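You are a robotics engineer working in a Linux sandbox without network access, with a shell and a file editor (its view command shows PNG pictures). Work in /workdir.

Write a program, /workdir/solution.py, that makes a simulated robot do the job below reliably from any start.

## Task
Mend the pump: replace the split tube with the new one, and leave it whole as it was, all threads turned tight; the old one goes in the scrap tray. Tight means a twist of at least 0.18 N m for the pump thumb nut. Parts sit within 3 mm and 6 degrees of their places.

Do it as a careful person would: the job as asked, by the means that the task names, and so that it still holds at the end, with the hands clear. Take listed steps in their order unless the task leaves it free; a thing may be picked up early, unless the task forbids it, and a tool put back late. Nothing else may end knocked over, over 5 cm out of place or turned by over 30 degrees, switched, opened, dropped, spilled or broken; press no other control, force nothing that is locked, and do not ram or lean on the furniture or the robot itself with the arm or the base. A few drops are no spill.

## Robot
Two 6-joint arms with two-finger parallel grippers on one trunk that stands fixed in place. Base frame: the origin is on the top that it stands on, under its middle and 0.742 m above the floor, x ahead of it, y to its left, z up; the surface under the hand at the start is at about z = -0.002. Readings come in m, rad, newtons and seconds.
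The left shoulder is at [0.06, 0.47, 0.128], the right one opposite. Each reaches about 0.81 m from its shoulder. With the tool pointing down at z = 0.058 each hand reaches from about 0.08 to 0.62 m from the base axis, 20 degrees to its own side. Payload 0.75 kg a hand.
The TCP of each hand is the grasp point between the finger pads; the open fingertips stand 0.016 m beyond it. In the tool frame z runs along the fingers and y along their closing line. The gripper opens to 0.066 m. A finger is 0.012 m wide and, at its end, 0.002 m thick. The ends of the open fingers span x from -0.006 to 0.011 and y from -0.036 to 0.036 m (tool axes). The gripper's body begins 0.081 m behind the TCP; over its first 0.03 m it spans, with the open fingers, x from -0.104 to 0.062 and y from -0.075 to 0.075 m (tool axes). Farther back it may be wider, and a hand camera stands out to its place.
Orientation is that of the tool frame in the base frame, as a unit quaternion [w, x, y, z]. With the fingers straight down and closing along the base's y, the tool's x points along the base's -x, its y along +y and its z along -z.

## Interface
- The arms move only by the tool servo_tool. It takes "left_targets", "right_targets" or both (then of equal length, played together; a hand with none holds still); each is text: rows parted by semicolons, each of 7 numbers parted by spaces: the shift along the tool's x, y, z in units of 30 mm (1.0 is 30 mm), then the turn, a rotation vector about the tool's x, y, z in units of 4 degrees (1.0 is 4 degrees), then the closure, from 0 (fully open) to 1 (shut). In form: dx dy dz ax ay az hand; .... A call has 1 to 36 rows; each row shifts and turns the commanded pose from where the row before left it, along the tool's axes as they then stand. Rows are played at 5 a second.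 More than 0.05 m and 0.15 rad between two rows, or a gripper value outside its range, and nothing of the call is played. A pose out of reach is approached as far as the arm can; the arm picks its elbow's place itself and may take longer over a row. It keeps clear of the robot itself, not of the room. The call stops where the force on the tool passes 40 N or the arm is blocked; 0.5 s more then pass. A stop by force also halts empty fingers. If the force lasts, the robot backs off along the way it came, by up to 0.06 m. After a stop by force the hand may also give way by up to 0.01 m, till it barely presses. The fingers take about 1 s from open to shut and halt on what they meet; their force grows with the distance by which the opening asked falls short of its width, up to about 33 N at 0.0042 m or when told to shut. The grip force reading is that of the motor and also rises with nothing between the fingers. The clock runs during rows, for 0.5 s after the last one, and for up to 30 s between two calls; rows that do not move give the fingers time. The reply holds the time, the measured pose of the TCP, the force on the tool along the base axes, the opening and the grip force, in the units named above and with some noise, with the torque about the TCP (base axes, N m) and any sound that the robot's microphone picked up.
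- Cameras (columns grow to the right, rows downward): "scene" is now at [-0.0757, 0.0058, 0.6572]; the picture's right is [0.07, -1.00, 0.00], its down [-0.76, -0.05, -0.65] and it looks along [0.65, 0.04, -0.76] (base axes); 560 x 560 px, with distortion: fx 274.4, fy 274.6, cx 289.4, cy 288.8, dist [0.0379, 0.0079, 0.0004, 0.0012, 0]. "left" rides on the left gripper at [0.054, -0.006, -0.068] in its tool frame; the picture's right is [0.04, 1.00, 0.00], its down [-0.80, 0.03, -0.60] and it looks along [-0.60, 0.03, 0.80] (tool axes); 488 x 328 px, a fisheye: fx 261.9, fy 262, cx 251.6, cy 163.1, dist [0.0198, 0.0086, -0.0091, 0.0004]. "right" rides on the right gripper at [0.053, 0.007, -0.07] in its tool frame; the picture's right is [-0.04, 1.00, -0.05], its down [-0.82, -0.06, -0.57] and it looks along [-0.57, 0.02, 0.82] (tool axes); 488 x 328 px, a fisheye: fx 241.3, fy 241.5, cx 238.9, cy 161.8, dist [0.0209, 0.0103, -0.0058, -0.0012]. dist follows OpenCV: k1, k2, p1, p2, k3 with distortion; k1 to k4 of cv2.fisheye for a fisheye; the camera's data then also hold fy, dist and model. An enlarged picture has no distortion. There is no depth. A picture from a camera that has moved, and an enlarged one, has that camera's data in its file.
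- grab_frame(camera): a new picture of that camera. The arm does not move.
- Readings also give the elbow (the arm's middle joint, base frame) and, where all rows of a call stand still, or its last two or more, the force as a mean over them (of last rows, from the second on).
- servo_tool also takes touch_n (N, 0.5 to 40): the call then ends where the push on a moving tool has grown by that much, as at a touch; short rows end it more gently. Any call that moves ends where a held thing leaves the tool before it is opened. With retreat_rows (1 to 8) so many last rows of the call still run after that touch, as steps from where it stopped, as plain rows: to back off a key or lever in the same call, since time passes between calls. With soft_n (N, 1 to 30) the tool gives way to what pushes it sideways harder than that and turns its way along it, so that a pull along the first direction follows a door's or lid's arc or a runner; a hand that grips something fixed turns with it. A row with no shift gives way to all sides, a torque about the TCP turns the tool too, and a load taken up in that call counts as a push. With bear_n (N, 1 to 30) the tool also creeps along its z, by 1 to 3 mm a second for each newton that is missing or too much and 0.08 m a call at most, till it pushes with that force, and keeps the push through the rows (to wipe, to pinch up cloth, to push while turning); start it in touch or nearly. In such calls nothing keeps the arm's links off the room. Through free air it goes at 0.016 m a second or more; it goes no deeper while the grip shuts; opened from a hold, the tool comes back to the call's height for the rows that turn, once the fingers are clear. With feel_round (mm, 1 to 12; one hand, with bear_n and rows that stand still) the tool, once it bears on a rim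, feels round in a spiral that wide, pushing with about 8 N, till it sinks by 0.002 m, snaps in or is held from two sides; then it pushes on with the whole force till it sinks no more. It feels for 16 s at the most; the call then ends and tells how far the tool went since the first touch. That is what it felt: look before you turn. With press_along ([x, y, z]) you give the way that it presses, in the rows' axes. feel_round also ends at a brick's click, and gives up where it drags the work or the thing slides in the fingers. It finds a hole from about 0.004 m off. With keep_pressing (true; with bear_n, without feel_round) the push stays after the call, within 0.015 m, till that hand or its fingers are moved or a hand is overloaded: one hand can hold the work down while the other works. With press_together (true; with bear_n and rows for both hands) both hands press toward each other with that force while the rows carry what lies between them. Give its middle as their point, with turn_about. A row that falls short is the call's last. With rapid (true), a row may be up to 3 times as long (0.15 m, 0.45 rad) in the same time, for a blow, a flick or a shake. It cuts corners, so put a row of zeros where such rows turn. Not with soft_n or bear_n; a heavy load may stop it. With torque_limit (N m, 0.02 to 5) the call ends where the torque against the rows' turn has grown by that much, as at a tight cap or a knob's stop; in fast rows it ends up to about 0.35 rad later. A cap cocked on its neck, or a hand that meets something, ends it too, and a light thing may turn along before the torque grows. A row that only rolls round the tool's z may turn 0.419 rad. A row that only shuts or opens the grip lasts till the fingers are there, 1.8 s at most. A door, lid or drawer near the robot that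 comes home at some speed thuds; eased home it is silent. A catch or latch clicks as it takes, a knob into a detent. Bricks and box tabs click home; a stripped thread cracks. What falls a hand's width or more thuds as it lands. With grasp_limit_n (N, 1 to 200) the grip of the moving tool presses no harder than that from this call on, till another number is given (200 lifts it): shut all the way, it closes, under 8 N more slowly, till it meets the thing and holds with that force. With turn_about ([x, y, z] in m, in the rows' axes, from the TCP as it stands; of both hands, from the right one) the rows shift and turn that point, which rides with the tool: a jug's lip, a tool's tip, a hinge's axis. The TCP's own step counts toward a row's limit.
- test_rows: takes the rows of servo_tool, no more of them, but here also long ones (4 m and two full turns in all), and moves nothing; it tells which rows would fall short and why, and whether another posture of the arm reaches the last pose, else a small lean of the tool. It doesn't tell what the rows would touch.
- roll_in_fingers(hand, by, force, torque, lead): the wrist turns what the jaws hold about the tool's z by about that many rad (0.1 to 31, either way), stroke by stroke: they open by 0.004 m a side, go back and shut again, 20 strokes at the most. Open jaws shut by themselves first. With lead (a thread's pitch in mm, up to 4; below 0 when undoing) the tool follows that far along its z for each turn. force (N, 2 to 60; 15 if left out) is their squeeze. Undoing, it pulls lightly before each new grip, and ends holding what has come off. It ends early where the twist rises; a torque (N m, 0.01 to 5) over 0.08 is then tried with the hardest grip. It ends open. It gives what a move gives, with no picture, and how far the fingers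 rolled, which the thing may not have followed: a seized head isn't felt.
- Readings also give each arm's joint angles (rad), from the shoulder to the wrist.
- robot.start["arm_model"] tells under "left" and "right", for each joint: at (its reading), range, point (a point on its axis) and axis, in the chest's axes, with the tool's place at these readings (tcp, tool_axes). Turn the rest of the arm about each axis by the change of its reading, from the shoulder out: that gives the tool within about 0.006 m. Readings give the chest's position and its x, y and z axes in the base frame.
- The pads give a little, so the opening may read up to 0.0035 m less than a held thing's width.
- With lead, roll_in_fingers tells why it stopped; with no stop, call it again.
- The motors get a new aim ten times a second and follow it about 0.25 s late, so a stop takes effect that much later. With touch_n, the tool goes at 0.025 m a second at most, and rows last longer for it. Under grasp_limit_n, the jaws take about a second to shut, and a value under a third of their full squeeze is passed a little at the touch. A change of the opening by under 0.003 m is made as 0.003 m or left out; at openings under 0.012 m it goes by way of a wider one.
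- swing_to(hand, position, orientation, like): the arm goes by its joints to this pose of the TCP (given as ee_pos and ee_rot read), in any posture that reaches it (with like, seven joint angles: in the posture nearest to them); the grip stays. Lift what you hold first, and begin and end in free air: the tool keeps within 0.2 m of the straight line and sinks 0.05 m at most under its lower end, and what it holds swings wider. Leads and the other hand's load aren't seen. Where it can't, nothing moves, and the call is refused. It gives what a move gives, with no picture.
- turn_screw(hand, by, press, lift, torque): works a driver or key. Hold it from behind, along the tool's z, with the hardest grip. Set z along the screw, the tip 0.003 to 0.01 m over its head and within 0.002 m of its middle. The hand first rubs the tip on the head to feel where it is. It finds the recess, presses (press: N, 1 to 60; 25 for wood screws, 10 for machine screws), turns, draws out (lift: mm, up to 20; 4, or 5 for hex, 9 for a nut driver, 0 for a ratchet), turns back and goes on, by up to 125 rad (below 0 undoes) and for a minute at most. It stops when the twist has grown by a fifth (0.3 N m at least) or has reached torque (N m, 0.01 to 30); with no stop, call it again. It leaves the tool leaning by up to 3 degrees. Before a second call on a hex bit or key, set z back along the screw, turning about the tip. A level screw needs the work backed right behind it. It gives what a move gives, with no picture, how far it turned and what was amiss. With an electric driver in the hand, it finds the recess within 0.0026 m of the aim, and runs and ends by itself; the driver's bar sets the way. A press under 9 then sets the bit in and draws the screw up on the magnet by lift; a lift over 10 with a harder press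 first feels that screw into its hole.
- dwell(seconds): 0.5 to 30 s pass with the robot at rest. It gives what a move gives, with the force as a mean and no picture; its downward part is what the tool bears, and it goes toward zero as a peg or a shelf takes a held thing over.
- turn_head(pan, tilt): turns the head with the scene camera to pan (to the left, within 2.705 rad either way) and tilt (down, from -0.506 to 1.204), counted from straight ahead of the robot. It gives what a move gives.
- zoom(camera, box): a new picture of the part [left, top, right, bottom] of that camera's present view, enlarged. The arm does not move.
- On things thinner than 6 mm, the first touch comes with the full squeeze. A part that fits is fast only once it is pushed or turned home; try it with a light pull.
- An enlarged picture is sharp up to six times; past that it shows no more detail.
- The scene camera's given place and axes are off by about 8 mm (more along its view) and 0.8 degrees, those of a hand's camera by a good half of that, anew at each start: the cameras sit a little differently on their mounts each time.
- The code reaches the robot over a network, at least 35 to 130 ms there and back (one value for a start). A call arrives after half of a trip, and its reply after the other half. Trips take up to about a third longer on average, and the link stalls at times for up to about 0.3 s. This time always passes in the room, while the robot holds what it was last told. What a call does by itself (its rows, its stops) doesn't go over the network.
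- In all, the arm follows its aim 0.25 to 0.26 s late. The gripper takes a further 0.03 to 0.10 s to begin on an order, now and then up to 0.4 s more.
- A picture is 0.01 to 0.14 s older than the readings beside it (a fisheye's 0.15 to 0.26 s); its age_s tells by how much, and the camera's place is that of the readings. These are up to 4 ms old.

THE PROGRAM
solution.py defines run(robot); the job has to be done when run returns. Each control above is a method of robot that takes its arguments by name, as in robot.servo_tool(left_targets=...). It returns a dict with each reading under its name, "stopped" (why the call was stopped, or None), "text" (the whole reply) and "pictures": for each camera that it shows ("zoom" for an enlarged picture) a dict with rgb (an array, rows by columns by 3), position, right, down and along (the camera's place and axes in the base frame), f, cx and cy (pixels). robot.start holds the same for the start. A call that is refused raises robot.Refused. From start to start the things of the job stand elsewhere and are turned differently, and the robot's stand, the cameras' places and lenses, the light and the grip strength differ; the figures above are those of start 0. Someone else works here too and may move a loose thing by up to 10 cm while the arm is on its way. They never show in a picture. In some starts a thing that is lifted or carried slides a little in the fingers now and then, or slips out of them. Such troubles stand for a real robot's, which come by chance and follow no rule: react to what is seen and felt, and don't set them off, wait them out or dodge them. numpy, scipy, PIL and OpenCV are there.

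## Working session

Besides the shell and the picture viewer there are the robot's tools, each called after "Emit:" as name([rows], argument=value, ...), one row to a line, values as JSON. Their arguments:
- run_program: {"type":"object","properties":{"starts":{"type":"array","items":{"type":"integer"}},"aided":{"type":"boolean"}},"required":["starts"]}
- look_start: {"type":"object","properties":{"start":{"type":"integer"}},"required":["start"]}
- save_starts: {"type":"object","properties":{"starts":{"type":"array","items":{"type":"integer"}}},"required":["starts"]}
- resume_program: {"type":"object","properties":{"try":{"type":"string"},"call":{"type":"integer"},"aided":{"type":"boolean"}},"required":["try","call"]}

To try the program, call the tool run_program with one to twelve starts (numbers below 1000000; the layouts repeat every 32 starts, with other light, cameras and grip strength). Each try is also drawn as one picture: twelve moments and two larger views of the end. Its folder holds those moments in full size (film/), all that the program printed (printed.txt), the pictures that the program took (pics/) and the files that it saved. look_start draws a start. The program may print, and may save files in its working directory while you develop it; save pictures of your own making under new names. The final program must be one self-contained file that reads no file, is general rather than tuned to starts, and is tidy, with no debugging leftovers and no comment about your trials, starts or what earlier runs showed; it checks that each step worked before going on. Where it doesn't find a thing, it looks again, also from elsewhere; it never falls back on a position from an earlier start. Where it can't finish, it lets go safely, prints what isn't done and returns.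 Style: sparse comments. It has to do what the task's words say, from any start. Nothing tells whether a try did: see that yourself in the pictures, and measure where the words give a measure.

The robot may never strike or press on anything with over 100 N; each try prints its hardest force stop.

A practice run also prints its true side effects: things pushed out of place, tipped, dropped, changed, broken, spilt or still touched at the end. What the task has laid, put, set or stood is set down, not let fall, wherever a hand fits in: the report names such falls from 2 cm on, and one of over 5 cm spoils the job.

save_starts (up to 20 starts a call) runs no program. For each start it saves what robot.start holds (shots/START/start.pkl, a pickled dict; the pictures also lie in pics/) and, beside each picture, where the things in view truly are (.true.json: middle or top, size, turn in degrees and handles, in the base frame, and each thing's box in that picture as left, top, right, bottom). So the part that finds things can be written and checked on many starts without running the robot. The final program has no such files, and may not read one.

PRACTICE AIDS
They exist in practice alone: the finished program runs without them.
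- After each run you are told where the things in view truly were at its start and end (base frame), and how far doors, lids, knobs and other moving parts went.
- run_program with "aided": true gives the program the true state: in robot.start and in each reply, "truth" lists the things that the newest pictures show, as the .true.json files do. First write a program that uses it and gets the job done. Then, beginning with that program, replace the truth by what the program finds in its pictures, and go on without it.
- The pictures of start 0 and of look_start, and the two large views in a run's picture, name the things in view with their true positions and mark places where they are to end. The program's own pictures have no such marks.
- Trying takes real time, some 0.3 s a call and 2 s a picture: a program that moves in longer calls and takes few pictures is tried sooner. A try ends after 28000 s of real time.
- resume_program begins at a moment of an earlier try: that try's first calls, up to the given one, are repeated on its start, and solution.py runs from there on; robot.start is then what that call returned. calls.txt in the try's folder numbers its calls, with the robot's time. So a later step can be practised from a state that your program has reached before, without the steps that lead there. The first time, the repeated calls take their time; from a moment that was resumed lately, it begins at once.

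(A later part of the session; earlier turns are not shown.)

```bash
cd /workdir; cat runs/008_start0/debug.txt | cut -c1-260
```

```text
[3 5s] fit 1 scene 0.74 cam [-2.9  2.3 13.7 -0.4  0.4  0.3] left nut 0.86 [ 0.   0.   0.2 -0.   0.   0. ] right nut 0.55 [-0.   0.   0.5 -0.  -0.  -0. ] pump 0.77  cover 0.95  split tube 0.48 
[4 5s] mount left 0.884 [-0.   0.4 -4.   0.   0.2  0.2]
[6 8s] fit 2 left 0.64 cam [-2.8 -5.5  1.2 -0.3 -3.4 -2.3] left nut 0.75 [ 0.   0.   0.3 -0.   0.   0. ] right nut 0.85 [-0.   0.   0.1 -0.  -0.  -0. ] pump 0.46  cover 0.86  split tube 0.52 
[8 11s] fit 3 left 0.67 cam [-3.8 -7.7  0.6 -0.2 -2.8 -2.4] left nut 0.69 [ 0.   0.   0.1 -0.   0.   0. ] right nut 0.79 [-0.   0.   0.1 -0.  -0.  -0. ] pump 0.67  cover 0.80  split tube 0.56 
[10 15s] fit 4 left 0.67 cam [-2.  -5.1  0.  -0.2 -4.4 -2.3] left nut 0.68 [ 0.   0.   0.1 -0.   0.  -0. ] right nut 0.93 [-0.  -0.  -0.1  0.  -0.  -0. ] pump 0.62  cover 0.84  split tube 0.50 
[12 18s] fit 5 left 0.63 cam [-2.6 -4.4 -0.6 -0.2 -3.5 -3. ] left nut 0.85 [-0.  -0.  -0.2  0.  -0.   0. ] right nut 0.75 [-0.   0.   0.1 -0.   0.   0. ] pump 0.54  cover 0.61  split tube 0.66 
[14 21s] mount right 0.958 [ 3.8 -2.2  1.1  0.  -0.1  0.1]
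[16 24s] fit 6 right 0.71 cam [-5.9 -6.5  2.   3.3  5.6 -2. ] left nut 0.80 [ 0.   0.  -0.5  0.   0.  -0. ] right nut 0.73 [-0.   0.   0.3 -0.  -0.  -0. ] pump 0.63  cover 0.88  split tube 0.60 
[18 27s] fit 7 right 0.70 cam [-3.6 -7.1 -0.3  3.   5.5 -2.3] left nut 0.91 [ 0.   0.  -0.4 -0.   0.   0. ] right nut 0.57 [-0.   0.   0.3 -0.  -0.  -0. ] pump 0.54  cover 0.90  split tube 0.62 
[20 31s] fit 8 right 0.68 cam [-6.1 -5.3 -0.3  2.6  5.8 -2.2] left nut 0.33 [ 0.   0.   0.1 -0.   0.  -0. ] right nut 0.62 [-0.   0.  -0.2 -0.  -0.  -0. ] pump 0.64  cover 0.93  split tube 0.56 
[22 34s] fit 9 right 0.73 cam [-8.2 -7.   0.5  2.4  5.7 -3.8] left nut 0.94 [ 0.  0.  0. -0.  0.  0.] right nut 0.89 [-0.   0.   0.5  0.  -0.   0. ] pump 0.64  cover 0.87  split tube 0.63 
[23 37s] calibrated 1.010 [ 1.2 -0.3 -0.2 -2.9 -1.5 -1.5] [-2.4 -0.1 -0.4  6.3  0.4  0.7] [316.   24.4  63.3] res [1.  0.5 2.1 3.  0.7 1.4 0.3 0.8 1.6]
[23 37s] true scale 1.003 {'name': 'detergent pump', 'centre': [0.312, 0.021, 0.053], 'size': [0.13, 0.121, 0.089], 'yaw': -77.0, 'tilt': 0, 'foot_top_z': [0.009, 0.098]}
[23 37s] CHECKPOINT survey
[25 41s] fit 10 right 0.61 cam [-0.   0.1  0.1  0.1  0.1 -0. ] pump 0.44 [ 0.2  0.  -0.   0.  -0.   0. ] right nut 0.73 [-0.   0.   1.2 -0.  -0.  -0. ] cover 0.80  split tube 0.60  left nut 0.00 
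[25 41s] settle [ 0.5  1.2 -3.9 -0.1  0.1  0.1] [ 4.6 12.4 -7.8  1.1  4.6 -6.9]
[26 42s] settle [-0.4 -0.4  1.5 -0.1  0.1 -0.3] [ 4.4  9.3 -7.4  0.8  0.6 -1.1]
[27 43s] settle [-0.3  0.4  1.1  0.1  0.1  0.1] [  4.  -20.   -7.5   3.5   1.4   0.8]
[28 44s] settle [0.  0.7 0.7 0.2 0.1 0.1] [  4.  -21.2  -7.7   5.1  -0.3  -5.8]
[29 45s] settle [-0.2 -0.4 -0.9 -0.1  0.1  0.2] [  4.1 -20.6  -3.3   4.7  -4.7  -8.7]
[30 45s] fit 11 right 0.60 cam [ 0.1  0.4  1.6  0.3  0.1 -0. ] pump 0.46 [ 0.7 -0.3 -0.   0.  -0.  -0. ] right nut 0.69 [-0.   0.   0.4  0.  -0.   0. ] cover 0.82  split tube 0.57  left nut 0.00 
[31 47s] settle [ 0.2 -1.2 -2.4 -0.2  0.   0.1] [ 1.   3.3 12.5  1.1 -6.3 -6.7]
[32 48s] settle [ 0.3  1.2  0.3  0.4  0.  -0.1] [ 0.8  7.1  4.7  0.3  4.8 -4.6]
[33 48s] settle [-0.1  0.2  3.1  0.3 -0.   0.1] [ 1.2  2.   4.4  1.9 -1.1  2.9]
[34 50s] settle [-0.1  0.3  2.   0.3  0.1  0.2] [  0.6 -21.7   4.    3.7  -1.8  -8. ]
[35 50s] settle [0.2 0.6 1.1 0.4 0.1 0.1] [  0.1 -24.    4.5   5.2  -4.5 -11.2]
[36 51s] settle [-0.6 -0.3 -1.6 -0.1  0.4  0.1] [  0.7 -20.9   4.3   4.8  -2.2 -11.6]
[37 52s] settle [ 0.6  0.6 -1.   0.   0.  -0.1] [ 1.2  5.9  2.5  2.7  0.  -8.5]
[38 53s] settle [ 0.4 -0.  -0.2 -0.   0.1 -0.1] [ 0.9  6.2  2.8  3.  -3.2  4.8]
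[39 53s] fit 12 right 0.64 cam [-0.  -0.3  0.7 -0.1  0.1  0. ] pump 0.48 [-0.5  0.2 -0.   0.   0.  -0.1] right nut 0.69 [-0.  -0.  -0.1  0.  -0.   0. ] cover 0.85  split tube 0.62  left nut 0.00 
[40 55s] gap 0.024 33.100
[41 55s] fit 13 right 0.63 cam [-0.  -0.1  0.3 -0.1  0.1 -0. ] pump 0.45 [-0.1  0.1 -0.   0.   0.   0.1] right nut 0.63 [ 0.  -0.  -0.1  0.   0.   0. ] cover 0.83  split tube 0.69  left nut 0.00 
[41 55s] CHECKPOINT gripped
[41 55s] TRUTH pump thumb nut [([0.301, 0.071, 0.09], -77.0, 0, [0.083, 0.097]), ([0.324, -0.03, 0.091], 3.0, 0, [0.084, 0.098])]
[41 55s] before [ 1.1  0.6  1.1 -0.1  1.4 -0. ] [326.8 -28.  105.8]
[42 135s] REPLY roll_in_fingers {'fingers rolled': -1.152, 'strokes': 4}
[42 135s] after [ 1.1  0.6  1.1 -0.1  1.5 -3.1] [327.  -27.7 103.1] 0.066
[43 135s] fit 14 right 0.58 cam [ 0.2  0.2  0.5  0.1 -0.3 -0. ] pump 0.41 [ 0.2 -0.3 -0.  -0.  -0.  -0. ] right nut 0.81 [-0.3 -0.1 -0.6  0.1 -0.3  0. ] cover 0.83  split tube 0.36  left nut 0.00 
[43 135s] TRUTH pump thumb nut [([0.301, 0.072, 0.09], -77.0, 0, [0.083, 0.097]), ([0.324, -0.03, 0.091], 67.0, 0, [0.084, 0.098])]
[43 135s] before [ 1.1  0.6  1.1 -0.1  1.5 -3.1] [327.1 -27.5 103.3]
[44 167s] STOPPED roll_in_fingers the arm has no room for the strokes
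[44 167s] REPLY roll_in_fingers {'fingers rolled': -0.733, 'strokes': 3}
[44 167s] after [ 1.1  0.6  1.1 -0.1  1.5 -2.8] [324.7 -29.4 105.2] 0.025
[45 167s] fit 15 right 0.64 cam [ 0.1  0.4  1.5 -0.2 -0.4 -0. ] pump 0.64 [ 0.7 -0.3 -0.  -0.   0.   0.2] right nut 0.74 [-0.1 -0.   0.8 -0.  -0.   0. ] cover 0.81  split tube 0.43  left nut 0.00 
[45 167s] TRUTH pump thumb nut [([0.301, 0.071, 0.09], -77.0, 0, [0.083, 0.097]), ([0.324, -0.031, 0.092], 112.0, 0, [0.085, 0.099])]
[45 167s] CHECKPOINT rolled
[45 167s] real time 195 cpu 5
```

```bash
cd /workdir && ls && ls dev runs && wc -l dev/*.py && cat dev/p1_math.py dev/p2_vision.py
```

```text
dev
mont.py
pics
runs
shots
solution.py
start0
dev:
a1.py
a2.py
a3.py
a4.py
a5.py
a6.py
a7.py
a8.py
base.py
build.py
bundle.py
d005.pkl
d006.pkl
dfing.pkl
geo.json
geo.py
harness.py
p1_math.py
p2_vision.py
p3_shapes.py
p4_arm.py
p5_world.py
plot.py
t1.py
t2.py
t3.py
t4.py
t5.py
vis.py

runs:
002_start0
003_start0
004_start0
005_start0
006_start0
006_start15
006_start2
006_start5
006_start6
006_start8
007_start0
007_start8
008_start0
   20 dev/a1.py
   18 dev/a2.py
   11 dev/a3.py
   17 dev/a4.py
    6 dev/a5.py
   40 dev/a6.py
   12 dev/a7.py
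   17 dev/a8.py
  107 dev/base.py
   19 dev/build.py
   53 dev/bundle.py
   69 dev/geo.py
   62 dev/harness.py
   91 dev/p1_math.py
  218 dev/p2_vision.py
   74 dev/p3_shapes.py
  186 dev/p4_arm.py
  148 dev/p5_world.py
   20 dev/plot.py
   17 dev/t1.py
   40 dev/t2.py
   29 dev/t3.py
   12 dev/t4.py
   53 dev/t5.py
  169 dev/vis.py
 1508 total
"""Replace the tube of a roller pump: nuts off, cover off, tubes swapped, cover on, nuts tight."""
import cv2
import numpy as np
from scipy.optimize import least_squares
from scipy.spatial import ConvexHull
from scipy.spatial.transform import Rotation

MM = 1e-3
DEG = np.pi / 180
DOWN = np.diag([-1.0, 1.0, -1.0])


class Trouble(Exception):
    """A step did not work."""


# ---------------------------------------------------------------- poses

def pose(R=None, p=(0, 0, 0)):
    T = np.eye(4)
    if R is not None:
        T[:3, :3] = R
    T[:3, 3] = p
    return T


def shift(x=0.0, y=0.0, z=0.0):
    return pose(None, (x, y, z))


def rotv(v):
    return cv2.Rodrigues(np.array(v, float))[0]


def logr(T):
    return Rotation.from_matrix(T[:3, :3]).as_rotvec()


def rz(angle):
    return rotv([0, 0, angle])


def inv(T):
    return pose(T[:3, :3].T, -T[:3, :3].T @ T[:3, 3])


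def apply(T, points):
    return np.asarray(points) @ T[:3, :3].T + T[:3, 3]


def twist(x):
    return pose(rotv(x[3:6]), x[:3])


def untwist(T):
    return np.r_[T[:3, 3], logr(T)]


def nudged(T, x):
    return pose(rotv(x[3:6]) @ T[:3, :3], T[:3, 3] + x[:3])


def miss(goal, T):
    return np.r_[goal[:3, 3] - T[:3, 3], logr(goal[:3, :3] @ T[:3, :3].T)]


def norm(v):
    return np.linalg.norm(v, axis=-1)


def unit(v):
    return v / np.maximum(norm(v), 1e-12)[..., None]


def wrap(angle):
    return (angle + np.pi) % (2 * np.pi) - np.pi


def yaw_of(T):
    return np.arctan2(T[1, 0], T[0, 0])


def tilt_of(T):
    return np.arccos(np.clip(T[2, 2], -1, 1))


def spread(side, up, tilt, turn):
    """Standard deviations of a pose, given in mm and degrees."""
    return np.array([side * MM, side * MM, up * MM, tilt * DEG, tilt * DEG, turn * DEG])


# ---------------------------------------------------------------- fitting shapes to pictures

class Solid:
    """Convex hull of some points, grown by a rounding radius."""

    def __init__(self, points, radius, colour, weight=1.0, alpha=1.0):
        self.v, self.r = np.array(points, float), radius
        self.colour, self.weight, self.alpha = np.array(colour, float), weight, alpha
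        hull = ConvexHull(self.v)
        eq = hull.equations
        edges = np.array([(*np.delete(corners, k), f, g)
                          for f, (corners, others) in enumerate(zip(hull.simplices, hull.neighbors))
                          for k, g in enumerate(others) if f < g and eq[f, :3] @ eq[g, :3] < 0.9999])
        self.ends, self.sides = edges[:, :2], eq[edges[:, 2:], :3]
        eq = eq[np.unique(np.round(eq[:, :3], 4) + 0.0, axis=0, return_index=True)[1]]
        self.n, self.d = eq[:, :3], eq[:, 3] - radius
        self.centre = self.v.mean(0)
        self.reach = norm(self.v - self.centre).max() + 2 * radius

    def hit(self, eye, rays):
        to = self.centre - eye
        near = np.flatnonzero(to @ to - (rays @ to) ** 2 < self.reach ** 2)
        slope = rays[near] @ self.n.T
        t = -(self.n @ eye + self.d) / np.where(np.abs(slope) < 1e-12, 1e-12, slope)
        enter = np.where(slope < 0, t, -np.inf)
        ok = (enter.max(1) < np.where(slope < 0, np.inf, t).min(1)) & (enter.max(1) > 0)
        return near[ok], enter[ok].max(1), self.n[enter[ok].argmax(1)]

    def outline(self, eye, pitch):
        a, b = self.v[self.ends[:, 0]], self.v[self.ends[:, 1]]
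        front = np.einsum('ekj,ej->ek', self.sides, eye - a) > self.r
        rim = front[:, 0] != front[:, 1]
        crease = front.all(1) & ((self.sides[:, 0] * self.sides[:, 1]).sum(1) < 0.6)
        e = np.flatnonzero(rim | crease)
        arc = np.r_[0, np.cumsum(norm(unit(a[e] - eye) - unit(b[e] - eye)))]
        at = np.interp(np.arange(pitch / 2, arc[-1] - 1e-9, pitch), arc, np.arange(len(arc)))
        e = e[at.astype(int)]
        points = a[e] + at[:, None] % 1 * (b - a)[e]
        mid = unit(self.sides[e].sum(1))
        out = unit(np.cross((b - a)[e], points - eye))
        out *= np.where((out * mid).sum(1) < 0, -1, 1)[:, None]
        self.tag = np.c_[e, at % 1]  # DEV
        return points + self.r * np.where(rim[e, None], out, mid), out, np.where(rim[e], 1, 0.3) * self.weight


def camera_pose(picture):
    U, _, V = np.linalg.svd(np.column_stack([picture['right'], picture['down'], picture['along']]))
    return pose(U @ V, picture['position'])


def lens_pixels(picture, xy):
    xy = np.asarray(xy, float)
    r, k = np.maximum(norm(xy), 1e-9), picture.get('dist')
    if k is None:
        gain = np.ones_like(r)
    elif picture.get('model') == 'fisheye':
        t = np.arctan(r)
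        gain = t * (1 + k[0] * t ** 2 + k[1] * t ** 4 + k[2] * t ** 6 + k[3] * t ** 8) / r
    else:
        gain = 1 + k[0] * r ** 2 + k[1] * r ** 4
    return xy * gain[..., None] * [picture['f'], picture.get('fy', picture['f'])] + [picture['cx'], picture['cy']]


class View:
    """An enlarged picture, which is a plain pinhole view."""

    def __init__(self, picture):
        self.rgb, self.f = np.ascontiguousarray(picture['rgb']), picture['f']
        self.c = np.array([picture['cx'], picture['cy']])
        self.size = np.array(self.rgb.shape[1::-1])
        self.told = camera_pose(picture)
        self.blurred = {}

    def pixels(self, points):
        return points[..., :2] / np.maximum(points[..., 2:], 1e-4) * self.f + self.c

    def rays(self, uv):
        return unit(np.concatenate([(uv - self.c) / self.f, np.ones(np.shape(uv)[:-1] + (1,))], -1))

    def sample(self, uv, blur):
        if blur not in self.blurred:
            self.blurred[blur] = cv2.GaussianBlur(self.rgb.astype(np.float32), (0, 0), blur)
        return cv2.remap(self.blurred[blur], uv.astype(np.float32), None, cv2.INTER_LINEAR,
                         borderMode=cv2.BORDER_REPLICATE)


def trace(view, shapes, poses, uv):
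    """Expected colour and depth at some pixels; the poses are in the camera's frame."""
    rays = view.rays(uv)
    depth, colour = np.full(len(rays), 9.0), np.full((len(rays), 3), 165.0)
    for opaque in (True, False):
        for shape, T in zip(shapes, poses):
            eye, local, up = inv(T)[:3, 3], rays @ T[:3, :3], view.told[2, :3] @ T[:3, :3]
            for solid in shape:
                if (solid.alpha == 1) != opaque:
                    continue
                k, t, n = solid.hit(eye, local)
                ok = t < depth[k]
                lit = solid.colour * (0.72 + 0.28 * np.clip(n[ok] @ up, 0, 1))[:, None]
                colour[k[ok]] += solid.alpha * (lit - colour[k[ok]])
                if opaque:
                    depth[k[ok]] = t[ok]
    return colour, depth


class Edges:
    """Points on the visible edges of the wanted shapes, with the colour step expected across each."""

    def __init__(self, view, shapes, poses, wanted, pitch=4.0):
        rows = []
        for i in wanted:
            T = poses[i]
            for solid in shapes[i]:
                if solid.weight:
                    P, N, w = solid.outline(inv(T)[:3, 3], pitch / view.f)
                    rows.append(np.c_[P, N, apply(T, P), N @ T[:2, :3].T, w, np.full(len(P), i)])
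                    rows[-1] = np.c_[rows[-1], np.full(len(P), shapes[i].index(solid)), solid.tag]  # DEV
        A = np.vstack(rows)
        uv = view.pixels(A[:, 6:9])
        inside = (A[:, 8] > 0.01) & (uv > 3).all(1) & (uv < view.size - 4).all(1)
        A, uv = A[inside], uv[inside]
        n, k, far = unit(A[:, 9:11]), len(A), norm(A[:, 6:9])
        colour, depth = trace(view, shapes, poses, np.r_[uv + 2.5 * n, uv - 2.0 * n])
        step = colour[:k] - colour[k:]
        ok = (np.minimum(depth[:k], depth[k:]) > far * (1 - 5 / view.f) - 2 * MM) & (norm(step) > 22)
        if ok.sum() < 12:
            raise Trouble('nothing of it is in view')
        self.view, self.P, self.N, self.shape = view, A[ok, :3], A[ok, 3:6], A[ok, 12].astype(int)
        self.step, self.contrast = unit(step[ok]), norm(step[ok])
        self.w = A[ok, 11] * np.clip(self.contrast / 70, 0, 1)
        self.found = np.zeros(ok.sum())
        self.tag = A[ok, 13:]  # DEV

    def project(self, poses):
        T = np.array(poses)[self.shape]
        points = np.einsum('nij,nj->ni', T[:, :3, :3], self.P) + T[:, :3, 3]
        return self.view.pixels(points), unit(np.einsum('nij,nj->ni', T[:, :2, :3], self.N))

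    def match(self, uv, n, reach, blur):
        """How far along its normal each edge lies in the picture, and how clearly it shows."""
        d = max(0.5, blur / 2)
        s = np.arange(-int(reach / d) - 2, int(reach / d) + 3) * d
        line = uv[:, None] + s[None, :, None] * n[:, None]
        beside = n[:, None, ::-1] * [1, -1] * 1.5 * max(1, blur)
        values = sum(self.view.sample(line + k * beside, blur) for k in (-1, 0, 1)) / 3
        slope = (values[:, 2:] - values[:, :-2]) * 1.25 * np.hypot(blur, 1.0) / d
        g = np.einsum('nkc,nc->nk', slope, self.step)
        g *= np.clip(g / (norm(slope) + 1e-6), 0, 1)
        mid = g[:, 1:-1]
        strength = np.maximum(mid, 0) / (0.5 * self.contrast[:, None])
        peak = (mid >= g[:, 2:]) & (mid > g[:, :-2]) & (mid > 7)
        merit = peak * strength / (1 + strength) * np.exp(-(s[2:-2] / reach) ** 2)
        i, k = np.arange(len(uv)), merit.argmax(1)
        a, b, c = g[i, k], g[i, k + 1], g[i, k + 2]
        off = s[k + 2] + d * np.clip(0.5 * (a - c) / np.minimum(a - 2 * b + c, -1e-6), -0.5, 0.5)
        return off, peak[i, k] * np.clip(2 * strength[i, k] - 0.2, 0, 1)

    def slide(self, poses, reach, turns=(0,), growths=(1,)):
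        """The shift, turn and growth in the picture that match best: its score and the moved points."""
        uv, n = self.project(poses)
        k = 3 if reach < 45 else 4
        small = cv2.GaussianBlur(self.view.rgb.astype(np.float32), (0, 0), 0.8 * k)[::k, ::k]
        G = np.concatenate([cv2.Sobel(small, -1, 1, 0), cv2.Sobel(small, -1, 0, 1)], 2) / 8
        G /= norm(G)[..., None] + 8
        d = np.arange(-int(reach / k) - 1, int(reach / k) + 2)
        size = [cv2.getOptimalDFTSize(v + len(d)) for v in G.shape[:2]]
        spectrum = np.fft.rfft2(G, size, (0, 1))
        expected = np.c_[self.step * n[:, :1], self.step * n[:, 1:]] * (self.w / self.w.sum())[:, None]
        mid, best = uv.mean(0), (-1, uv)
        for turn in turns:
            for growth in growths:
                moved = (uv - mid) @ rz(turn)[:2, :2].T * growth + mid
                p = np.round(moved / k).astype(int)
                stamp = np.zeros(size + [6], np.float32)
                np.add.at(stamp, (p[:, 1] % size[0], p[:, 0] % size[1]), expected)
                score = np.fft.irfft2((spectrum * np.fft.rfft2(stamp, axes=(0, 1)).conj()).sum(2), size)[np.ix_(d, d)]
                y, x = np.unravel_index(score.argmax(), score.shape)
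                if score[y, x] > best[0]:
                    best = (score[y, x], moved + [d[x] * k, d[y] * k])
        return best

    def score(self, shapes=None):
        w = self.w if shapes is None else self.w * np.isin(self.shape, shapes)
        return w @ self.found / (w.sum() + 2)


def fit(view, shapes, place, wanted, size, search=0, turns=(0,), growths=(1,)):
    """Fit x, which has a unit normal prior; place(x) gives the poses of the shapes in the camera's frame."""
    x, eye = np.zeros(size), np.eye(size)

    def linearise():
        uv, n = edges.project(place(x))
        return uv, n, np.stack([(edges.project(place(x + 1e-3 * d))[0] - uv) / 1e-3 for d in eye], -1)

    stages = [(10, 2.0), (6, 1.2), (3, 0.7), (2.5, 0.7)]
    if search:
        edges = Edges(view, shapes, place(x), wanted)
        goal = edges.slide(place(x), search, turns, growths)[1]
        for _ in range(3):
            uv, _, J = linearise()
            J = J.reshape(-1, size)
            x += np.linalg.solve(2 * J.T @ J / len(J) + eye, 2 * J.T @ (goal - uv).ravel() / len(J) - x)
        stages.insert(0, (16, 3.0))
    for reach, blur in stages:
        edges = Edges(view, shapes, place(x), wanted)
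        _, n, J = linearise()
        J = np.einsum('nk,nkj->nj', n, J)
        for _ in range(3):
            off, seen = edges.match(*edges.project(place(x)), reach, blur)
            dx = np.zeros(size)
            for width in (1, 0.5, 0.3, 0.3):
                w = edges.w * seen / (1 + ((off - J @ dx) / (width * reach)) ** 2) ** 2 * 0.6 / reach
                dx = np.linalg.solve(J.T @ (w[:, None] * J) + eye, J.T @ (w * off) - x)
                edges.found = seen * (np.abs(off - J @ dx) < 1.6)
            x += dx
    return x, edges
```

```bash
cd /workdir && cat dev/p3_shapes.py dev/p4_arm.py dev/geo.json
```

```text
# ---------------------------------------------------------------- shapes (mm, at nominal size)

GREY, DARK, BLUE, BLACK = (215, 215, 220), (62, 62, 74), (62, 92, 160), (45, 45, 48)
YELLOW, WHITE, CREAM, TAN = (255, 235, 80), (245, 245, 248), (250, 245, 225), (205, 175, 125)


def box(x, y, z, r, colour, **more):
    x, y, z = ((min(v) + r, max(v) - r) for v in (x, y, z))
    return [(a, b, c) for a in x for b in y for c in z], r, colour, more


def rod(a, b, radius, r, colour, sides=24, **more):
    a, b = np.array(a, float), np.array(b, float)
    w = unit(b - a)
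    u = unit(np.cross(w, [0, 0, 1] if abs(w[2]) < 0.9 else [1, 0, 0]))
    t = np.arange(sides)[:, None] * 2 * np.pi / sides
    ring = (radius - r) * (1 + (np.pi / sides) ** 2 / 3) * (np.cos(t) * u + np.sin(t) * np.cross(w, u))
    return np.r_[a + r * w + ring, b - r * w + ring], r, colour, more


def build(plan, scale=1.0):
    return [Solid(np.array(p) * MM * scale, r * MM * scale, colour, **more) for p, r, colour, more in plan]


def pump_plan():
    """Origin on the top face under the rotor, x through the studs, y from the tube's bar to its bend."""
    plan = [box((-g.bx, g.bx), (-g.by, g.by), (-g.bh, 0), g.br, GREY),
            box((-g.lx, g.lx), (-g.by - 0.2, -g.by + 3), (g.lz0, g.lz1), 0, (30, 85, 130), weight=0.5),
            box((-g.sx, g.sx), (g.sy0, g.sy1), (-0.5, g.sh), 0.5, DARK)]
    for m in (-1, 1):
        plan += [box((m * g.wi, m * g.wo), (g.wy, 1), (-0.5, g.wh), 0.5, DARK),
                 box((m * g.ci, m * g.co), (g.cy, g.cy1), (-0.5, g.wh), 0.5, DARK),
                 rod((m * 52, 0, 0), (m * 52, 0, g.ph), g.pr, 0.3, DARK),
                 rod((m * 52, 0, g.ph), (m * 52, 0, g.sth), g.str, 0.5, (170, 170, 175), 12, weight=0)]
    for k in range(8):
        plan.append(([(r * np.cos(a), r * np.sin(a), z) for a in (k * np.pi / 8, (k + 1) * np.pi / 8)
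                      for r in (g.ai, g.ao) for z in (0, g.wh)], 0, DARK, {}))
    return plan


def board_plan():
    return [box((-334, 334), (-102, 139), (-61, -50), 0.5, BLUE, weight=0)]


def cover_plan():
    return [box((-g.cx, g.cx), (g.cyf, g.cyb), (0, g.ct), 0, (70, 90, 98), alpha=0.62),
            rod((0, 0, g.ct - 1.2), (0, 0, g.kh), g.kr, 1.2, (58, 56, 72))]


def nut_plan():
    return [rod((0, 0, g.n0), (0, 0, g.nh), g.nr, 0.8, YELLOW),
            rod((0, 0, 0), (0, 0, g.n0), g.nc, 0, YELLOW, weight=0.3)]


def tube_plan(bar, hose):
    plan = [box((-g.tx, g.tx), (g.ty0, g.ty1), (0, g.th), 0.8, bar),
            box((-g.ax, g.ax), (g.ay0, g.ay1), (g.th - 0.8, g.ah), 0.8, bar)]
    bend = [(g.ux * np.cos(a), g.ux * np.sin(a), g.uz) for a in np.arange(9) * np.pi / 8]
    path = [(g.ux, g.ty1, g.uz)] + bend + [(-g.ux, g.ty1, g.uz)]
    plan += [rod(a, b, g.ur, 0, hose, 12) for a, b in zip(path, path[1:])]
    return plan + [rod((m * g.ux, g.ty0, g.zz), (m * g.ux, g.zy, g.zz), g.zr, 0.5, bar, 12) for m in (-1, 1)]


def fingers_plan(gap):
    plan = []
    for m in (-1, 1):
        wedge = [(x, y, 16) for x in (-2.38, 7.63) for y in (-0.06, 1.52)]
        wedge += [(-25.39, 6.39, -48), (-25.39, 30.8, -48), (15.42, 3.97, -24), (15.42, 19.81, -24)]
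        root = box((-17, 21), (6, 40), (-75, -22), 0, BLACK)[0]
        plan += [((np.array(points) + [0, gap / MM / 2, 0]) * [1, m, 1], 0, BLACK, dict(weight=weight))
                 for points, weight in ((wedge, 1), (root, 0))]
    return plan


# ---------------------------------------------------------------- arms

JOINTS = [0, 1, 3, 4, 5, 6]
FULL_GAP = 0.066
TIP = 0.016


class Link:
    """The robot, with its latest readings."""

    def __init__(self, robot):
        self.robot, self.last = robot, robot.start

    def __call__(self, name, **arguments):
        try:
            reply = getattr(self.robot, name)(**arguments)
        except self.robot.Refused as refusal:
            raise Trouble(f'{name} was refused: {refusal}')
        if 'left_ee_pos' in reply:
            self.last = reply
        return reply


class Chain:
    def __init__(self, model, chest):
        self.at = np.array(model['at'])[JOINTS]
        self.point = np.array(model['point'])[JOINTS] + chest
        self.axis = unit(np.array(model['axis'])[JOINTS])
        axes = Rotation.from_matrix(np.array(model['tool_axes']).T).as_matrix()
        self.home = pose(axes, np.array(model['tcp']) + chest)
        self.shoulder = self.point[1]
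        self.wrist = apply(inv(self.home), self.point[4])

    def forward(self, q):
        T, axes, points = np.eye(4), [], []
        for axis, point, angle in zip(self.axis, self.point, q - self.at):
            axes.append(T[:3, :3] @ axis)
            points.append(apply(T, point))
            R = rotv(axis * angle)
            T = T @ pose(R, point - R @ point)
        T = T @ self.home
        return T, np.vstack([np.cross(axes, T[:3, 3] - np.array(points)).T, np.array(axes).T])

    def stretch(self, T):
        return norm(apply(T, self.wrist) - self.shoulder)

    def inverse(self, T, q=None):
        fresh = q is None
        if fresh:
            now, then = (apply(P, self.wrist) - self.shoulder for P in (T, self.home))
            swing = wrap(np.arctan2(now[1], now[0]) - np.arctan2(then[1], then[0]))
            q = np.array([self.at[0] + swing * self.axis[0, 2], 0.3, 1.3, 0, 1.5, 0])
            F, J = self.forward(q)
            q[5] = wrap(yaw_of(T) - yaw_of(F)) * np.sign(J[5, 5])
        for _ in range(40):
            F, J = self.forward(q)
            error = miss(T, F)
            if np.abs(error).max() < 1e-6:
                break
            d = np.linalg.solve(J.T @ J + 1e-6 * np.eye(6), J.T @ error)
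            q = q + d * min(1, 0.25 / max(np.abs(d).max(), 1e-9))
        return wrap(q) if fresh else q


class Arm:
    """One arm. Its poses are true ones: the readings corrected by what its camera has seen."""

    # How far each joint's command has to lead before the joint follows, backward and forward (rad).
    LEAD = np.array([[-5, -18, -5, -2, -2, -4], [5, 3, 5, 2, 2, 4]]) * 1e-3
    STRETCH = 0.597

    def __init__(self, link, side):
        start = link.last
        self.link, self.side, self.sign = link, side, 1 if side == 'left' else -1
        self.chain = Chain(start['arm_model'][side], np.array(start['chest position']))
        self.lens = start['pictures'][side]
        self.told_mount = inv(self.read()) @ camera_pose(self.lens)
        self.mount = self.told_mount
        self.offsets, self.base, self.fix = np.zeros(6), np.zeros(6), np.zeros(6)
        self.aim = self.joints()
        self.closure = 0.0

    def reading(self, name):
        return self.link.last[f'{self.side}_{name}']

    def read(self):
        w, x, y, z = self.reading('ee_rot')
        return pose(Rotation.from_quat([x, y, z, w]).as_matrix(), self.reading('ee_pos'))

    def gap(self):
        return self.reading('finger_gap')

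    def joints(self):
        q = np.array(self.reading('joint angles'))[JOINTS]
        T, J = self.chain.forward(q)
        w = np.array([100, 100, 100, 1, 1, 1])
        return q + np.linalg.solve(J.T @ (w[:, None] * J) + np.eye(6), J.T @ (w * miss(self.read(), T)))

    def pose(self, q=None):
        q = self.joints() if q is None else q
        return nudged(self.chain.forward(q + self.offsets)[0], self.base + self.fix)

    def camera(self):
        return self.pose() @ self.mount

    def solve(self, T, near=None):
        T = nudged(T, -self.base - self.fix)
        over = max(0.0, self.chain.stretch(T) - self.STRETCH)
        T[:3, 3] -= over * unit(apply(T, self.chain.wrist) - self.chain.shoulder) * [1.1, 1.1, 0]
        if near is not None:
            return self.chain.inverse(T, near + self.offsets) - self.offsets
        return wrap(self.chain.inverse(T) - self.offsets)

    def reaches(self, T, stretch=0.59):
        return 0.17 < self.chain.stretch(T) < stretch and abs(self.solve(T)[5]) < 2.85

    def send(self, aims, **options):
        """Play joint aims as rows of tool steps."""
        for first in range(0, len(aims), 36):
            rows, T = [], self.chain.forward(self.aim)[0]
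            for aim in aims[first:first + 36]:
                N = self.chain.forward(aim)[0]
                row = np.r_[untwist(inv(T) @ N) / np.repeat([0.03, 4 * DEG], 3), self.closure]
                rows.append(' '.join(f'{v:.5f}' for v in row))
                T = N
            reply = self.link('servo_tool', **{f'{self.side}_targets': ';'.join(rows)}, **options)
            self.aim = aim
            if reply['stopped'] or 'out of reach' in reply['text']:
                self.aim = self.joints()
                raise Trouble(f"the {self.side} arm stopped: {reply['stopped'] or 'out of reach'}")
        return reply

    def go(self, *goals, step=0.035, turn=0.13, rest=1):
        """Straight lines through the goals, each joint led by its friction."""
        q, T = self.joints(), self.pose()
        lead, aims = self.aim - q, []
        for goal in goals:
            begin, end = q, self.solve(goal)
            angle = max(norm(miss(goal, T)[3:]), abs(end[5] - q[5]) + abs(end[0] - q[0]) * (abs(end[5] - q[5]) > 1.5))
            count = int(max(norm(goal[:3, 3] - T[:3, 3]) / step, angle / turn)) + 1
            for t in np.arange(1, count + 1) / count:
                blend = begin + t * (end - begin)
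                following = self.solve(pose(self.pose(blend)[:3, :3], (T + t * (goal - T))[:3, 3]), blend)
                wish = np.where(following > q, self.LEAD[1], self.LEAD[0])
                lead = lead + (wish - lead) * np.clip(np.abs(following - q) / 0.002, 0, 1)
                q = following
                aims.append(q + lead)
            T = goal
        self.send(aims + aims[-1:] * rest)

    def step(self, dq):
        q = self.joints()
        lead = self.aim - q
        lead = np.where(dq > 0, np.maximum(lead, self.LEAD[1]), np.minimum(lead, self.LEAD[0]))
        aim = np.where(np.abs(dq) > 0.0012, q + dq + lead, self.aim)
        count = int(np.abs(aim - self.aim).max() / 0.025) + 1
        self.send([self.aim + (aim - self.aim) * (k + 1) / count for k in range(count)])

    def settle(self, goal, side=0.6 * MM, up=1.0 * MM, tilt=1.2 * DEG, turn=0.6 * DEG, tries=8):
        """Bring the fingertips to their place, moving as few of the coarse joints as will do."""
        tip = shift(z=TIP)

        def excess(e):
            return max(norm(e[:2]) / side, abs(e[2]) / up, norm(e[3:5]) / tilt, abs(e[5]) / turn)

        for left in range(tries, -1, -1):
            error = miss(goal @ tip, self.pose() @ tip)
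            debug('settle', error / spread(1, 1, 1, 1), (self.aim - self.joints()) * 1e3)  # DEV
            if excess(error) < 1 or not left:
                return excess(error) < 1
            T, J = self.chain.forward(self.joints() + self.offsets)
            J[:3] += np.cross(J[3:].T, T[:3, 2] * TIP).T
            w = 1 / np.array([side / 5, side / 5, up / 2, tilt, tilt, turn / 2])
            for free in ([3, 4, 5], [1, 3, 4, 5], [0, 1, 3, 4, 5], [0, 1, 2, 3, 4, 5]):
                dq = np.zeros(6)
                dq[free] = np.linalg.lstsq(w[:, None] * J[:, free], w * error, rcond=None)[0]
                if excess(error - J @ dq) < 0.85:
                    break
            self.step(dq)

    def grip(self, gap, **options):
        self.closure = float(np.clip(1 - gap / FULL_GAP, 0, 1))
        self.send([self.aim] * 3, **options)
        return self.gap()


{"bx": 64.6, "by": 59.7, "bh": 50, "br": 3, "wi": 33.547, "wo": 43.319, "wh": 17.964, "wy": -42.443, "ci": 39.296, "co": 45.853, "cy": -57.993, "ch": 17.578, "wr": 0.5, "sx": 18.314, "sy0": -58.151, "sy1": -54.63, "sh": 8.035, "stud": 52, "pr": 7.929, "ph": 18.3, "str": 2.5, "sth": 39, "cx": 62.539, "cyf": -46.477, "cyb": 45.88, "ct": 3.801, "kr": 10.693, "kh": 19.46, "krr": 1.2, "cz": 18.302, "nr": 12.781, "nh": 13.7, "n0": 4.2, "nc": 8, "nrr": 0.8, "nz": 22.3, "nhole": 3.6, "tx": 39.25, "ty0": -54.77, "ty1": -42.22, "th": 16.5, "tr": 0.548, "ax": 14.6, "ay0": -54.73, "ay1": -48.7, "ah": 30.2, "ux": 30.2, "uz": 4.4, "ur": 4.452621295994789, "uy": 0, "zr": 3.5, "zy": -69.3, "zz": 7, "zx": 29.996092478020188, "rr": 16, "rro": 6, "rh": 12, "hr": 9, "hh": 17, "kx": 43, "ky": 40, "kw": 10, "kd": 8, "kz": 11, "fxa": -2.378, "fxb": 7.627, "fy0": -0.063, "fy1": 1.525, "fia": -16.757, "fib": 15.421, "fiy": 3.973, "foa":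 -11, "fob": 11, "foy": 19.81, "lz0": -3, "lz1": -21.627, "lx": 62.064, "ai": 33.547, "ao": 43.319, "cy1": -41.5}
```

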